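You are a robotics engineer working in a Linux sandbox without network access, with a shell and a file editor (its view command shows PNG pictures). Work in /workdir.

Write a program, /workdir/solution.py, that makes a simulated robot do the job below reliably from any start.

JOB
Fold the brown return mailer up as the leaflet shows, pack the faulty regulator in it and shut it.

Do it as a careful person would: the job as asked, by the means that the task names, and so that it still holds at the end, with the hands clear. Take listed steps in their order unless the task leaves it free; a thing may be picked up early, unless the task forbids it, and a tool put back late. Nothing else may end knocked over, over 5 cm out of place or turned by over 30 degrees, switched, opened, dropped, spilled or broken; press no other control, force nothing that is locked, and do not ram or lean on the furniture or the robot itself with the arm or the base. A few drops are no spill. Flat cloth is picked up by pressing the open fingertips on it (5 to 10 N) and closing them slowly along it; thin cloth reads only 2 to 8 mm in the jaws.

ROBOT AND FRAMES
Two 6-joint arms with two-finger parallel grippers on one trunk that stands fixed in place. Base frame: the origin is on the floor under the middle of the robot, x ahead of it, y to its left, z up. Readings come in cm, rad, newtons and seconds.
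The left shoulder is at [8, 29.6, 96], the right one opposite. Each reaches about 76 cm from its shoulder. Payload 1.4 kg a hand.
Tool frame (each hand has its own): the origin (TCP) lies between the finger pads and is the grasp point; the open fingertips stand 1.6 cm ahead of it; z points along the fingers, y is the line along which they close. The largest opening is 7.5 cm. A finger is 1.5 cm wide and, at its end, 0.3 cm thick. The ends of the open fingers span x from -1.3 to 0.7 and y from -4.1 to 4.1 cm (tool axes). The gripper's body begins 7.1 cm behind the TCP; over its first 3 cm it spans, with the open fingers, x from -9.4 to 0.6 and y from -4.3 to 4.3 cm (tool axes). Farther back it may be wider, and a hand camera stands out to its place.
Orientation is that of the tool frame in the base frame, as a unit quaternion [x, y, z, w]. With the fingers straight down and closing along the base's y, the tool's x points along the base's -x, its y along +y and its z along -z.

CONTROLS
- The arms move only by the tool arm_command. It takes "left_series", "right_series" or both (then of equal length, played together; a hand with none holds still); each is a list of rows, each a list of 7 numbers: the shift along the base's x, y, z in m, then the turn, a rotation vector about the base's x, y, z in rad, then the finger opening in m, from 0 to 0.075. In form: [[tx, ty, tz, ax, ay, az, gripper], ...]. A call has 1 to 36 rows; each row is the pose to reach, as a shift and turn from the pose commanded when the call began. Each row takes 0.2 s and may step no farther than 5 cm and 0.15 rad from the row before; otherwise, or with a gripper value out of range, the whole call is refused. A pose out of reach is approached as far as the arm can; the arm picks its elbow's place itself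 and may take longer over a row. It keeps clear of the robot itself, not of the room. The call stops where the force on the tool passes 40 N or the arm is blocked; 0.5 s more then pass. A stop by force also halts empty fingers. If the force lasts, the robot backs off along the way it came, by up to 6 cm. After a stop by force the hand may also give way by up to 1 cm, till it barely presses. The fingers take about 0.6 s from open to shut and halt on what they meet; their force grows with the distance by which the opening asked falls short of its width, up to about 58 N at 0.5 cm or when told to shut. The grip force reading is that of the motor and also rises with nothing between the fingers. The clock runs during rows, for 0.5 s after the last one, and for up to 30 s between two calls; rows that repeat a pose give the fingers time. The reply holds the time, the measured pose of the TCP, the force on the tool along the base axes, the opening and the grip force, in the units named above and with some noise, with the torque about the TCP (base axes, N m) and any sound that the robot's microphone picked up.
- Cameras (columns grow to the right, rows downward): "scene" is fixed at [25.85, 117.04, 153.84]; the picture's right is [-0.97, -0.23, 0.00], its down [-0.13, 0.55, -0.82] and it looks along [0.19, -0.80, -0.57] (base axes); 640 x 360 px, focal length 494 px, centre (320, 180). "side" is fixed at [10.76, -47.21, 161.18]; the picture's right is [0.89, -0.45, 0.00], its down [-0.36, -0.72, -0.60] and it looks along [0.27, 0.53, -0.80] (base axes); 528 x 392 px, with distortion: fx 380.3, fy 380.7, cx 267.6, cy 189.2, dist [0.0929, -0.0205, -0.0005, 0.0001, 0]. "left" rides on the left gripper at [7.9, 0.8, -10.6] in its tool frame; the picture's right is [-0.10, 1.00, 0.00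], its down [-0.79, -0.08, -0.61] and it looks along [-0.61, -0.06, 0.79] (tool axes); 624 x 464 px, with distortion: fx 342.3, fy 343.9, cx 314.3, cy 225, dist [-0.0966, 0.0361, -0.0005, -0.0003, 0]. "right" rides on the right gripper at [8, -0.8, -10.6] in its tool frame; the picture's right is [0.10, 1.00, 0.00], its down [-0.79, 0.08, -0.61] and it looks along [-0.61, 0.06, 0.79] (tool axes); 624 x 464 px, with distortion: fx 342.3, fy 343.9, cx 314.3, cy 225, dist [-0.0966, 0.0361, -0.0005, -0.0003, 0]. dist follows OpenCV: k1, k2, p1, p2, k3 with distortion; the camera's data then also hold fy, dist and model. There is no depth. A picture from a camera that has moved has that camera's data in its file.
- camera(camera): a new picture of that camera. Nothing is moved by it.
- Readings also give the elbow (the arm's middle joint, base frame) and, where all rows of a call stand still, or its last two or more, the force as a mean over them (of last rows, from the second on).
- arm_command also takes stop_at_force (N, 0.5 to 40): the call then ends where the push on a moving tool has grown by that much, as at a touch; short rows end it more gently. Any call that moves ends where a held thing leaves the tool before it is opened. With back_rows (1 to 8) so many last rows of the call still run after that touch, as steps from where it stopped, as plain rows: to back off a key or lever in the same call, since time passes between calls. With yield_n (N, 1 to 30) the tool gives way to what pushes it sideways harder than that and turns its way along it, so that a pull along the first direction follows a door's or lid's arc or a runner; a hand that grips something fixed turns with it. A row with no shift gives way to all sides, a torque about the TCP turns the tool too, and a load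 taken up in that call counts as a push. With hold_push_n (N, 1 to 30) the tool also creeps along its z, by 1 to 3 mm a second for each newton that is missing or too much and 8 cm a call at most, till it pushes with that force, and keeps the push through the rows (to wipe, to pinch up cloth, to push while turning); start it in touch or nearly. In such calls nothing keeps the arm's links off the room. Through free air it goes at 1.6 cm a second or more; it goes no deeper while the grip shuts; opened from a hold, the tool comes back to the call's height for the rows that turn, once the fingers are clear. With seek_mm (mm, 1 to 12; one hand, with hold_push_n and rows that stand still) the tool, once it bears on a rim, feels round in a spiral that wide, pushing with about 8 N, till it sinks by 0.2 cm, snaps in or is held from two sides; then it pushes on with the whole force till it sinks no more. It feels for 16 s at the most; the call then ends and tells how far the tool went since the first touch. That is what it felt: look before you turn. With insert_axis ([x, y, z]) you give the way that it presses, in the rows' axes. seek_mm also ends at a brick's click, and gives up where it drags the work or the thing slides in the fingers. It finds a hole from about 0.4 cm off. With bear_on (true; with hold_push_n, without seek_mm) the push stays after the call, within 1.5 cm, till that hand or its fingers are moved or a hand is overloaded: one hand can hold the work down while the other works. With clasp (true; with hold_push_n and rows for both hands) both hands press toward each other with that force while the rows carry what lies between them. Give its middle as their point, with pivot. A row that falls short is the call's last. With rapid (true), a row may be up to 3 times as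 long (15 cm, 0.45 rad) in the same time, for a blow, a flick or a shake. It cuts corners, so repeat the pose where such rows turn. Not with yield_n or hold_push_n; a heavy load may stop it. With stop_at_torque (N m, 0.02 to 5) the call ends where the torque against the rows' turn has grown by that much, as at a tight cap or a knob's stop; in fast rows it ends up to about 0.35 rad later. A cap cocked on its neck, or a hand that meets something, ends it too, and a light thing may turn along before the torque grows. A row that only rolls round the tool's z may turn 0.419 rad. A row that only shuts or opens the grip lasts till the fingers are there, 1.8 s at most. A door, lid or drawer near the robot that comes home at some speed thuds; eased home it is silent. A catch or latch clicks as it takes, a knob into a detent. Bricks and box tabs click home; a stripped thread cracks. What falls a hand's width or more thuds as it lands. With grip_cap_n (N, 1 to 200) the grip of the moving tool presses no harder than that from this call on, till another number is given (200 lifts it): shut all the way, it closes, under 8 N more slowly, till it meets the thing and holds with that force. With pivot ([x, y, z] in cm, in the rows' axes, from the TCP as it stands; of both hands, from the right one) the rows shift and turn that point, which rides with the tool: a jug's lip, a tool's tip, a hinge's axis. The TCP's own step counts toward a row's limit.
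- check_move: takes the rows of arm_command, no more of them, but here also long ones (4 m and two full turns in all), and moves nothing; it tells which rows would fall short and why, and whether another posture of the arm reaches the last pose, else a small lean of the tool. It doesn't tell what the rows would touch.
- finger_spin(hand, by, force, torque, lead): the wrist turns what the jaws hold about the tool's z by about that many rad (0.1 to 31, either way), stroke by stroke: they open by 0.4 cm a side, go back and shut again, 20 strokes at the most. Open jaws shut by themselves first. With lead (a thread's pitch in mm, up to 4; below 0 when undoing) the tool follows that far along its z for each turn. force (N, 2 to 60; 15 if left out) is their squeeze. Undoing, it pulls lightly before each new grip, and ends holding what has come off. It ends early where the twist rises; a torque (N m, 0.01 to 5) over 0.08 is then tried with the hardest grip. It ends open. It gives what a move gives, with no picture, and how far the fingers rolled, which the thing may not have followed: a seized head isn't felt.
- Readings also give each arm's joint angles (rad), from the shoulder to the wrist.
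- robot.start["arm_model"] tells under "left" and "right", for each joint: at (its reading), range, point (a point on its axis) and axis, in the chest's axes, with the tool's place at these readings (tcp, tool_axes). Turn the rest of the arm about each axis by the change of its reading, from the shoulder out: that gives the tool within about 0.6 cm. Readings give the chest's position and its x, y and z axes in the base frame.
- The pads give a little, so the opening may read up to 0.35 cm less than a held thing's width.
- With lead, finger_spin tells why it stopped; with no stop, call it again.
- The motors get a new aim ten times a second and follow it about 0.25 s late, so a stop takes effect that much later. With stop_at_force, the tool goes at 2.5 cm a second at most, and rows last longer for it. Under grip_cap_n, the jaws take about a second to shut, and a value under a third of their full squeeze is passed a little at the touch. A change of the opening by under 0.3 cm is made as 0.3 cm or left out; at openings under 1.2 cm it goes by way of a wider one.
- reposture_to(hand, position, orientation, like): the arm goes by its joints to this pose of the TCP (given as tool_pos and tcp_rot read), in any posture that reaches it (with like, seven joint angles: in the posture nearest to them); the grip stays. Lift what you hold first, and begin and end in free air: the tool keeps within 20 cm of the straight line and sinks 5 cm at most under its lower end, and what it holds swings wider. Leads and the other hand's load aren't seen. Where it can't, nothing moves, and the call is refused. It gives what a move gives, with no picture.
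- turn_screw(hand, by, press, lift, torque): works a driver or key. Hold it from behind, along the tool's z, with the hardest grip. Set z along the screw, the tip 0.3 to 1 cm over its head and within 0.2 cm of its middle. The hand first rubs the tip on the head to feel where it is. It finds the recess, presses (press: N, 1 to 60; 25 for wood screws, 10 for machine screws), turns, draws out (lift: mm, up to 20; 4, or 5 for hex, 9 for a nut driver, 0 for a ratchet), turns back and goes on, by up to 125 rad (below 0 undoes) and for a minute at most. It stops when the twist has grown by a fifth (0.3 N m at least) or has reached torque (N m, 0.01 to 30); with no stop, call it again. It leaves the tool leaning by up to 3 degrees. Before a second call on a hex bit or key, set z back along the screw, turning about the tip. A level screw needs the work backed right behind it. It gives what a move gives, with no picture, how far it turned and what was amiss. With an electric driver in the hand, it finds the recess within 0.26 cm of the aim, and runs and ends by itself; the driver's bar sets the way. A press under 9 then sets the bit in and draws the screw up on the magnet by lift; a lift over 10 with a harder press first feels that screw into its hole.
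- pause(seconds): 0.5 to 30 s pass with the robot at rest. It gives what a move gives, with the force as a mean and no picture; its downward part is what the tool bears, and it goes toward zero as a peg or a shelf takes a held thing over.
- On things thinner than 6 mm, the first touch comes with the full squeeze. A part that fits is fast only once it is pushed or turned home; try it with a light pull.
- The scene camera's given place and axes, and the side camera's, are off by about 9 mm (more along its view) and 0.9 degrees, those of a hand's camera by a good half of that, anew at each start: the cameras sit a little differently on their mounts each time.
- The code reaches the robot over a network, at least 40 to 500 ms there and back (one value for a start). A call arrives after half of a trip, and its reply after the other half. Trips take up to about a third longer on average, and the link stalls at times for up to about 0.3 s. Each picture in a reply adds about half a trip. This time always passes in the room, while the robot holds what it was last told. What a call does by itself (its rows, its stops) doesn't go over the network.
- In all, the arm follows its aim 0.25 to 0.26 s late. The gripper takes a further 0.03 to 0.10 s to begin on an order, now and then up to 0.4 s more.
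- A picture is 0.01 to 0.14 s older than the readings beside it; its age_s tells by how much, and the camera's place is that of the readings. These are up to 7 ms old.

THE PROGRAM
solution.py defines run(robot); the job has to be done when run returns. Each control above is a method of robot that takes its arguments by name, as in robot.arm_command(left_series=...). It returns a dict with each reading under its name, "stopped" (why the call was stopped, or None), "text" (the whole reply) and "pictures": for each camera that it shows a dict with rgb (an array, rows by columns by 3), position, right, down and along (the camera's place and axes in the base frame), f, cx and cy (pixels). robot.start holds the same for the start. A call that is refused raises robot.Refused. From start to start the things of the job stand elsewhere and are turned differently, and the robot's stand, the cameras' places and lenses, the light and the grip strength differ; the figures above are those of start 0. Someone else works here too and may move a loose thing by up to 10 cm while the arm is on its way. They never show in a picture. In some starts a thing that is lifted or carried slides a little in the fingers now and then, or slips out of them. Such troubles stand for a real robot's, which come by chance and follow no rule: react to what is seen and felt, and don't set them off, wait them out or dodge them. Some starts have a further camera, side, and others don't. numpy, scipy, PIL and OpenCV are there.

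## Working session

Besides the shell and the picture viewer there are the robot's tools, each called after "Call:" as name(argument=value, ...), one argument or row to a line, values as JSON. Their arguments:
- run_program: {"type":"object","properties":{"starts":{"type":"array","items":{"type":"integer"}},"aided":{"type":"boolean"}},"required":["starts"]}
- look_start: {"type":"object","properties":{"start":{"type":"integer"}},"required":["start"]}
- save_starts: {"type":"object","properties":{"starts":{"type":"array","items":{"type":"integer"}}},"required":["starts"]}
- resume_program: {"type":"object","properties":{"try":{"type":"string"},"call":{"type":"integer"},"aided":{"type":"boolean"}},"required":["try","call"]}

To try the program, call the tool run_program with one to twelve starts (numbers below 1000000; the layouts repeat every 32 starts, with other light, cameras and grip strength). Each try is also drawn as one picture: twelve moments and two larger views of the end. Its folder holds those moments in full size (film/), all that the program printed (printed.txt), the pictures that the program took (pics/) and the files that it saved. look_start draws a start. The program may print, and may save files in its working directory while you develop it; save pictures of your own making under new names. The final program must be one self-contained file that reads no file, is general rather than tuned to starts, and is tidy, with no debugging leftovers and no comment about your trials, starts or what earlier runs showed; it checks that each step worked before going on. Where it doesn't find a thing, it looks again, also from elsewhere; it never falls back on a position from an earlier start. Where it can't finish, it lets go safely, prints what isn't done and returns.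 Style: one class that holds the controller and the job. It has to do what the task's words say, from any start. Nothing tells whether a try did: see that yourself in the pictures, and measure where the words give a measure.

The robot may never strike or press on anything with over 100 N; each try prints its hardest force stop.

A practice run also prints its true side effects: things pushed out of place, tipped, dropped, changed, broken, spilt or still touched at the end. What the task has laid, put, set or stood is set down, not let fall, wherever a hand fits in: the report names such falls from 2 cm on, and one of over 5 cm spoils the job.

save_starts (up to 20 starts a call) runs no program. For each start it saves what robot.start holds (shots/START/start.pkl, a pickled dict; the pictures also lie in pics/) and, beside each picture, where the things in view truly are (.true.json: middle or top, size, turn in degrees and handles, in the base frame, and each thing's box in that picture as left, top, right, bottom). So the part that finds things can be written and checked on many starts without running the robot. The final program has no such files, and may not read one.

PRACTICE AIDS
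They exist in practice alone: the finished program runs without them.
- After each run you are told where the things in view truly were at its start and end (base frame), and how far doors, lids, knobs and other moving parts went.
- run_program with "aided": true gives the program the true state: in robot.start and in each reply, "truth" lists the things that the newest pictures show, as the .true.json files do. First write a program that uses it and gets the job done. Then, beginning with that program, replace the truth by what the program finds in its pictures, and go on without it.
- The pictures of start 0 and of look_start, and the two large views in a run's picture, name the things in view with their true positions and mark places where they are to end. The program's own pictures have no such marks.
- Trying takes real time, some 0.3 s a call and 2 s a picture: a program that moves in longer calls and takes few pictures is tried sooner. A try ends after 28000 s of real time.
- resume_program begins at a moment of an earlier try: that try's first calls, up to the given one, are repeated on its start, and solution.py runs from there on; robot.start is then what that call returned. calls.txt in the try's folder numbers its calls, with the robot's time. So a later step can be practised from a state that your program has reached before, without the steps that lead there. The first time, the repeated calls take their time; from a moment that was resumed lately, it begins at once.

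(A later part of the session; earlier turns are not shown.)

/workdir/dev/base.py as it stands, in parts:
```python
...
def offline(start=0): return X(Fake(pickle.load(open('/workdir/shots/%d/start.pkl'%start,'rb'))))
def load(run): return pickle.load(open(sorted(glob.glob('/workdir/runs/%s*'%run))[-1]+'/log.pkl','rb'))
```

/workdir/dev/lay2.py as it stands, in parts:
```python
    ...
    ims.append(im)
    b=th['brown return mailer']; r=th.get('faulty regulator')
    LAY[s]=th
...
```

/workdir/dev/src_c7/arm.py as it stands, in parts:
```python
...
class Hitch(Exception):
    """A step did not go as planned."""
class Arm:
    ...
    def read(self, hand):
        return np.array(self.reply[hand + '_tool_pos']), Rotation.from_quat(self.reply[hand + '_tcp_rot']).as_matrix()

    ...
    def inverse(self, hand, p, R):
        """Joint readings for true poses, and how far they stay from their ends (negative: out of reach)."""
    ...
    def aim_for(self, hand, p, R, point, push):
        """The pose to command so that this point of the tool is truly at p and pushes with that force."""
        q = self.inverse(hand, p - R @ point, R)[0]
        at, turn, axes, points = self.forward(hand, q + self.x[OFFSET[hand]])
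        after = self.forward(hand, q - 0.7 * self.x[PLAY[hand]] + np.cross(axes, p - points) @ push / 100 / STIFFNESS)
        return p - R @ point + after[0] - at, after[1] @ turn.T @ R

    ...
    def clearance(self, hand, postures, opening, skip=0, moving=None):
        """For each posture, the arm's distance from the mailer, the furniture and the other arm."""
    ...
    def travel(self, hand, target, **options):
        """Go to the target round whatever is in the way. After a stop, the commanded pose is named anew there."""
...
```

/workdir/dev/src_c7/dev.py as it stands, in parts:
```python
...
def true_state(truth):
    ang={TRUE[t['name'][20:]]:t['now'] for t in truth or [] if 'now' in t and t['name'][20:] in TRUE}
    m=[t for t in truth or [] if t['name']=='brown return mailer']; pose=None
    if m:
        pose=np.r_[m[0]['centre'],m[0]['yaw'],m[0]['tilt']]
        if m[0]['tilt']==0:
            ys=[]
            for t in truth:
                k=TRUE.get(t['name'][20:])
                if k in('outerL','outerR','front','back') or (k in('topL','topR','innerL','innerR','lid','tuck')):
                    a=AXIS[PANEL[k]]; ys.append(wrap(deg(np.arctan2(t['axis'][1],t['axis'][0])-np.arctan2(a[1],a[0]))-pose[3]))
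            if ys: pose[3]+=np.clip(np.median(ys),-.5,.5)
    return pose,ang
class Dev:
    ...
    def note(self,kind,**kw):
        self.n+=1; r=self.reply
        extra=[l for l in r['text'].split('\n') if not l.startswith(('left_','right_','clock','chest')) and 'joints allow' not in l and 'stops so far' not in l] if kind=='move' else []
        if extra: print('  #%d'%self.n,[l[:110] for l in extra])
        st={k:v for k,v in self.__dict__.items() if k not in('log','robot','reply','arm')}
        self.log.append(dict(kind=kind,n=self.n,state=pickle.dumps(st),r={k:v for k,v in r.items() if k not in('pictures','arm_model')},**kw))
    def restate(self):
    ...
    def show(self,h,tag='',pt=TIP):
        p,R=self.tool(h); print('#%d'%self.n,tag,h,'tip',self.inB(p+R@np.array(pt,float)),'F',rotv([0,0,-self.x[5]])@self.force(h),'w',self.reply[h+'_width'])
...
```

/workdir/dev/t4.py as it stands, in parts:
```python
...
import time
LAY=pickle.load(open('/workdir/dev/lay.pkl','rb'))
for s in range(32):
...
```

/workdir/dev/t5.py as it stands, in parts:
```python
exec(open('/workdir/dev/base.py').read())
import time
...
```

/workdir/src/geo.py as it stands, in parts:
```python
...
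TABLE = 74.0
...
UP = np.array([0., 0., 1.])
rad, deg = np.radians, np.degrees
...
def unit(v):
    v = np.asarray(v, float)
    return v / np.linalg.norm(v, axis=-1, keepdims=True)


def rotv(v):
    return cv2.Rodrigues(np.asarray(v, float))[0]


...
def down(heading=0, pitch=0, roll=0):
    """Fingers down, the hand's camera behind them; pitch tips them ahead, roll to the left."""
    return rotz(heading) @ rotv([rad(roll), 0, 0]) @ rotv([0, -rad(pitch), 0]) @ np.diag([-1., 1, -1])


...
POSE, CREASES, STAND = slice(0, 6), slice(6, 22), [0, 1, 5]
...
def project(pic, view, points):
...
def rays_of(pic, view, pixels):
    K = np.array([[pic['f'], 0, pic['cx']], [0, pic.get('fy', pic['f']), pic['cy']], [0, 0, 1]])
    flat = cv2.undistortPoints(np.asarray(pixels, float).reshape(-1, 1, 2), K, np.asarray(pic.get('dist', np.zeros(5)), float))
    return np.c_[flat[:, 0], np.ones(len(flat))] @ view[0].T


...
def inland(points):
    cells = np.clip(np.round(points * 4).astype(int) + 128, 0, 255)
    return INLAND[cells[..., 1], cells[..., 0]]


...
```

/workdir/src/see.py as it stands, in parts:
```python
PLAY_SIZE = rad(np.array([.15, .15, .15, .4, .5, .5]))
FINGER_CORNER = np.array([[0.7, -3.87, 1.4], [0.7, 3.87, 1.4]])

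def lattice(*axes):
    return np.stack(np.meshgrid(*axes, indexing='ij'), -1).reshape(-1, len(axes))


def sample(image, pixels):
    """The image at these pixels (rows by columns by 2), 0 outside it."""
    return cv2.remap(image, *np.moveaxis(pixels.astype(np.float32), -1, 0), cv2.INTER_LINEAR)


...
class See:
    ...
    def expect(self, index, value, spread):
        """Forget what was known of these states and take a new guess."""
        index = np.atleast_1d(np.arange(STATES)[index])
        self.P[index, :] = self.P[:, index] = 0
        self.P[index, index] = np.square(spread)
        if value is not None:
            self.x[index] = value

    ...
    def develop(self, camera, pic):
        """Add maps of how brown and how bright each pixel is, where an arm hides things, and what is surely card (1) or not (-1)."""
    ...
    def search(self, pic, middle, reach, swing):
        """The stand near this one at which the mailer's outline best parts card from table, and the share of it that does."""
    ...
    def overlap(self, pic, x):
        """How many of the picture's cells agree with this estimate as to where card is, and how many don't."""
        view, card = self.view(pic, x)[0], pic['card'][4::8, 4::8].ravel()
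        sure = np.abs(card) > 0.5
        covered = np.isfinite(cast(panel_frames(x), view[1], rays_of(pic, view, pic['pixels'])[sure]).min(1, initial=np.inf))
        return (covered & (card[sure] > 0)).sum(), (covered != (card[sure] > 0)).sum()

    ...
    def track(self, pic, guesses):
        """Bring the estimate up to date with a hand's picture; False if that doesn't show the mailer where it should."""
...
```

```bash
cd /workdir
cat >> src/see.py <<'E'

    def picture(self, camera):
        self.reply = self.robot.camera(camera=camera)
        self.note('pic', cam=camera, tag='', pic=self.reply['pictures'][camera], truth=self.reply.get('truth'))  # DEV
        return self.develop(camera, self.reply['pictures'][camera])

    def locate(self, pic, guesses, reach=12, swing=24):
        """Track the mailer in a hand's picture, searching for it first."""
        stand, score = self.search(pic, self.x[STAND], reach, swing)
        print('   locate', pic['camera'], stand * (1, 1, 57.3), '%.2f' % score)  # DEV
        if score < 0.15:
            return False
        before = self.x.copy(), self.P.copy()
        self.expect(STAND, stand, (1.5, 1.5, rad(4)))
        if self.track(pic, guesses) and self.overlap(pic, self.x)[0] > 100:
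            return True
        self.x, self.P = before
        return False

    def look(self, hand, **guesses):
        """Check the mailer through a hand's camera; the guesses are for creases that have just been worked."""
        pic = self.picture(hand)
        found = self.track(pic, guesses) or self.locate(pic, guesses)
        self.compare(hand, guesses)  # DEV
        if not found:
            raise Hitch('the mailer is not as expected')

    def look_from_afar(self, hand, target, distance=34, swing=0, pitch=8, roll=0):
        """Point a hand's camera at a place, the more aslant the farther that is."""
        out = target[:2] - self.arm[hand]['point'][0, :2]
        for more in range(0, 50, 7):
            R = down(deg(np.arctan2(out[1], out[0])) + swing, pitch + more, roll)
            p = target - R @ (CAMERA + distance * SIGHT)
            q, margin = self.inverse(hand, p, R)
            if margin > 0.2 and self.clearance(hand, q[None], 7.5)[0] > 3:
                self.travel(hand, (*self.aim_for(hand, p, R, np.zeros(3), np.zeros(3)), 7.5))
                return self.picture(hand)
        raise Hitch('no place to look from')

    def edge_votes(self, pic):
        """For each x of EDGE_PLACES, along how much of it the picture shows table ahead and something else behind."""
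        spots = lattice(EDGE_PLACES, np.arange(-36, 56), [TABLE]).reshape(len(EDGE_PLACES), -1, 3)
        table = np.clip((0.25 - pic['brown']) / 0.1, -1, 1) * (1 - pic['hidden'])
        ahead, behind = (sample(table, project(pic, self.view(pic)[0], spots + (shift, 0, 0))) for shift in (1, -1))
        clear = inland((spots[..., :2] - self.x[:2]) @ rotv(self.x[5] * UP)[:2, :2] - self.x[5] * 0) == 0
        return (np.maximum(np.minimum(ahead, -behind), 0) * clear).sum(1)

    def find_label(self, pic, height=77.5):
        """The regulator's middle and the way of its axis, by the red label on its top; None if that doesn't show."""
        red, green, blue = np.moveaxis(np.log(cv2.GaussianBlur(pic['rgb'].astype(np.float32), (0, 0), 1) + 6), -1, 0)
        mask = cv2.morphologyEx((red + blue - 2 * green > 0.25).astype(np.uint8), cv2.MORPH_CLOSE, np.ones((5, 5), np.uint8))
        count, labels, stats, _ = cv2.connectedComponentsWithStats(mask)
        view = self.view(pic)[0]
        for i in 1 + np.argsort(-stats[1:, 4])[:8]:
            rays = rays_of(pic, view, np.argwhere(labels == i)[:, ::-1])
            spots = view[1][:2] + rays[:, :2] * (height - view[1][2]) / np.minimum(rays[:, 2:], -1e-3)
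            middle, (variances, axes) = spots.mean(0), np.linalg.eigh(np.cov(spots.T, bias=True))
            width, length = np.sqrt(12 * np.maximum(variances, 0))
            self.label = width, length  # DEV
            if self.edge < middle[0] < self.edge + 48 and abs(middle[1]) < 55 and 0.7 < width < 2 and 1.5 < length < 3.2:
                return middle, deg(np.arctan2(axes[1, 1], axes[0, 1]))
        return None
E
python3 - <<'E'
s=open('/workdir/src/see.py').read()
s=s.replace(" - self.x[5] * 0) == 0",") == 0")
s=s.replace("FINGER_CORNER = np.array","CAMERA, SIGHT = np.array([8, 0, -10.6]), unit([-0.35, 0, 0.94])\nEDGE_PLACES = np.arange(16, 44, 0.5)\nFINGER_CORNER = np.array")
open('/workdir/src/see.py','w').write(s)
E
cat > dev/t6.py <<'E'
exec(open('/workdir/dev/base.py').read())
c=offline(21); c.edge=23
for r in ('053','056'):
  for e in load(r):
    if e['kind']!='pic' or e['cam']!='right' or (r=='056' and e['n']<155): continue
    c.__dict__.update(pickle.loads(e['state'])); c.reply=e['r']; c.label=None
    print(r,e['n'],c.find_label(c.develop('right',e['pic'])),c.label)
LAY=pickle.load(open('/workdir/dev/lay.pkl','rb')); out=[]
for s in range(32):
    c=offline(s); m=LAY[s]['brown return mailer']; c.x[STAND]=*m['centre'][:2],rad(m['yaw']); o='%d:'%s; tot=0
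    for cam,p in c.reply['pictures'].items():
        v=c.edge_votes(c.develop(cam,p)); tot=tot+v*(cam!='side'); o+=' %.0f(%.0f)'%(EDGE_PLACES[np.convolve(v,[1,2,3,2,1],'same').argmax()],v.max())
    r=LAY[s]['faulty regulator']
    print(o,'| blank',*m['centre'][:2],m['yaw'],'reg',*r['centre'][:2],r['yaw'])
E
python3 dev/t6.py
```

```text
053 182 (array([ 46.28, -27.6 ]), np.float64(-172.27006963184024)) (np.float64(1.227718802910274), np.float64(1.9933592197967964))
053 184 (array([ 46.54, -27.72]), np.float64(-174.1487613245034)) (np.float64(1.2457268843058704), np.float64(2.017013907804925))
053 186 (array([ 46.87, -28.07]), np.float64(-174.659945719081)) (np.float64(1.1709778536243267), np.float64(1.9543128953734215))
053 188 (array([ 45.17, -27.62]), np.float64(-174.68771614952996)) (np.float64(1.1998361180062127), np.float64(2.208614135422079))
053 190 (array([ 46.85, -28.64]), np.float64(-177.0919139033137)) (np.float64(1.3037677037192592), np.float64(1.8324350131362959))
056 155 (array([ 46.4, -27.9]), np.float64(-175.2004315629846)) (np.float64(1.2249934201921346), np.float64(1.9883556241678877))
056 159 (array([ 45.27, -27.61]), np.float64(-178.2965935380133)) (np.float64(1.0472990375995639), np.float64(1.6530105810054474))
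056 161 (array([43.04, 18.33]), np.float64(89.23148597889166)) (np.float64(1.5152971922207286), np.float64(2.0760111776712984))
056 164 (array([42.26, 14.51]), np.float64(86.26999268288306)) (np.float64(1.2352394269627163), np.float64(2.0953852925225958))
0: 25(55) 26(19) 29(19) 27(16) | blank 43.1 24.0 34.0 reg 49.6 -11.9 -152.0
1: 33(17) 32(22) 32(47) 30(45) | blank 46.9 2.6 -99.0 reg 52.4 -25.3 57.0
2: 40(3) 23(9) 43(5) 22(58) | blank 40.7 15.7 -67.0 reg 46.0 -15.9 87.0
3: 34(35) 30(25) 34(46) 33(45) | blank 47.6 12.7 -100.0 reg 58.3 -19.7 89.0
4: 24(37) 36(7) 22(12) 23(33) | blank 41.2 6.1 28.0 reg 38.2 -22.0 -94.0
5: 26(17) 27(22) 27(7) 26(43) | blank 49.9 13.5 62.0 reg 49.7 -15.7 0.0
6: 22(32) 22(25) 36(1) 23(73) | blank 41.0 11.3 -53.0 reg 44.3 -23.3 34.0
7: 28(69) 30(23) 32(1) 28(58) | blank 46.5 20.9 -17.0 reg 52.2 -13.7 155.0
8: 38(15) 36(28) 38(13) 38(16) | blank 53.7 15.4 26.0 reg 60.4 -29.6 -99.0
9: 29(62) 30(17) 27(19) 26(57) | blank 48.3 3.3 -52.0 reg 40.3 -33.1 -159.0
10: 20(29) 16(0) 32(1) 21(15) | blank 33.7 23.0 -105.0 reg 50.1 -14.2 149.0
11: 24(45) 28(25) 26(35) 28(32) | blank 45.9 22.5 -142.0 reg 48.7 -15.6 88.0
12: 31(34) 33(28) 34(46) 34(61) | blank 49.6 24.8 -58.0 reg 53.1 -13.1 22.0
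13: 25(17) 24(31) 43(2) 21(18) | blank 38.5 23.9 -32.0 reg 43.9 -10.5 131.0
14: 24(66) 23(21) 35(2) 24(48) | blank 37.8 19.0 -108.0 reg 43.5 -23.0 97.0
15: 32(34) 32(27) 33(25) 32(12) | blank 49.6 32.7 50.0 reg 50.5 -6.0 151.0
16: 32(60) 31(28) 30(29) 34(42) | blank 53.6 27.3 164.0 reg 50.9 -16.2 31.0
17: 28(61) 24(0) 25(31) 26(70) | blank 40.9 6.8 -77.0 reg 54.7 -33.8 29.0
18: 26(55) 26(24) 28(9) 25(19) | blank 42.5 12.3 -110.0 reg 53.0 -15.9 98.0
19: 32(44) 32(33) 31(19) 32(45) | blank 49.5 19.9 -32.0 reg 53.4 -25.6 -50.0
20: 32(19) 34(29) 30(22) 32(32) | blank 46.5 22.1 -34.0 reg 60.0 -11.6 126.0
21: 23(45) 44(1) 24(29) 22(33) | blank 44.0 16.5 -2.0 reg 47.3 -27.8 5.0
22: 22(35) 22(18) 43(2) 24(56) | blank 39.6 12.2 -113.0 reg 41.7 -22.3 58.0
23: 32(44) 33(27) 33(54) 32(46) | blank 49.2 24.4 -77.0 reg 58.2 -8.5 -45.0
24: 27(41) 29(26) 28(10) 28(46) | blank 42.0 11.0 20.0 reg 52.4 -23.4 -29.0
25: 31(57) 34(32) 34(27) 34(43) | blank 48.5 21.3 -103.0 reg 56.1 -15.0 99.0
26: 27(47) 26(23) 28(17) 26(59) | blank 46.7 18.0 -68.0 reg 52.5 -20.9 174.0
27: 27(61) 28(19) 28(25) 27(48) | blank 46.3 26.2 -112.0 reg 52.9 -12.2 -161.0
28: 26(52) 26(4) 26(31) 28(65) | blank 39.4 5.6 -80.0 reg 51.8 -25.6 40.0
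29: 24(39) 42(4) 25(19) 26(44) | blank 39.6 9.9 -59.0 reg 42.8 -28.1 -89.0
30: 32(51) 32(28) 32(21) 33(68) | blank 49.3 27.9 -58.0 reg 56.7 -11.7 -88.0
31: 30(62) 29(35) 28(15) 27(56) | blank 46.9 12.7 -75.0 reg 40.1 -25.2 173.0
```

```bash
cd /workdir; ls; wc -l src/*.py; cat dev/b.py
```

```text
dev
pics
runs
shots
solution.py
src
start0
  254 src/arm.py
   69 src/dev.py
  222 src/geo.py
  450 src/job.py
  344 src/see.py
 1339 total
"""b.py exp.py [RUN CALL]: build solution.py from src + experiment, optionally with the state of an earlier try"""
import sys,pickle,glob
d=pickle.load(open('/workdir/shots/0/start.pkl','rb'))
src='MODEL=%r\n'%d['arm_model']
if len(sys.argv)>2:
    r=sorted(glob.glob('/workdir/runs/%s*'%sys.argv[2]))[-1]
    e=[e for e in pickle.load(open(r+'/log.pkl','rb')) if e['n']==int(sys.argv[3])][0]
    src+='RESUME=%r\n'%e['state']; print(r,e['kind'],e['r']['clock'])
src+=''.join(open('/workdir/src/'+f).read()+'\n' for f in ['geo.py','arm.py','see.py','job.py','dev.py'])+open('/workdir/dev/'+sys.argv[1]).read()
compile(src,'s','exec'); open('/workdir/solution.py','w').write(src)
```

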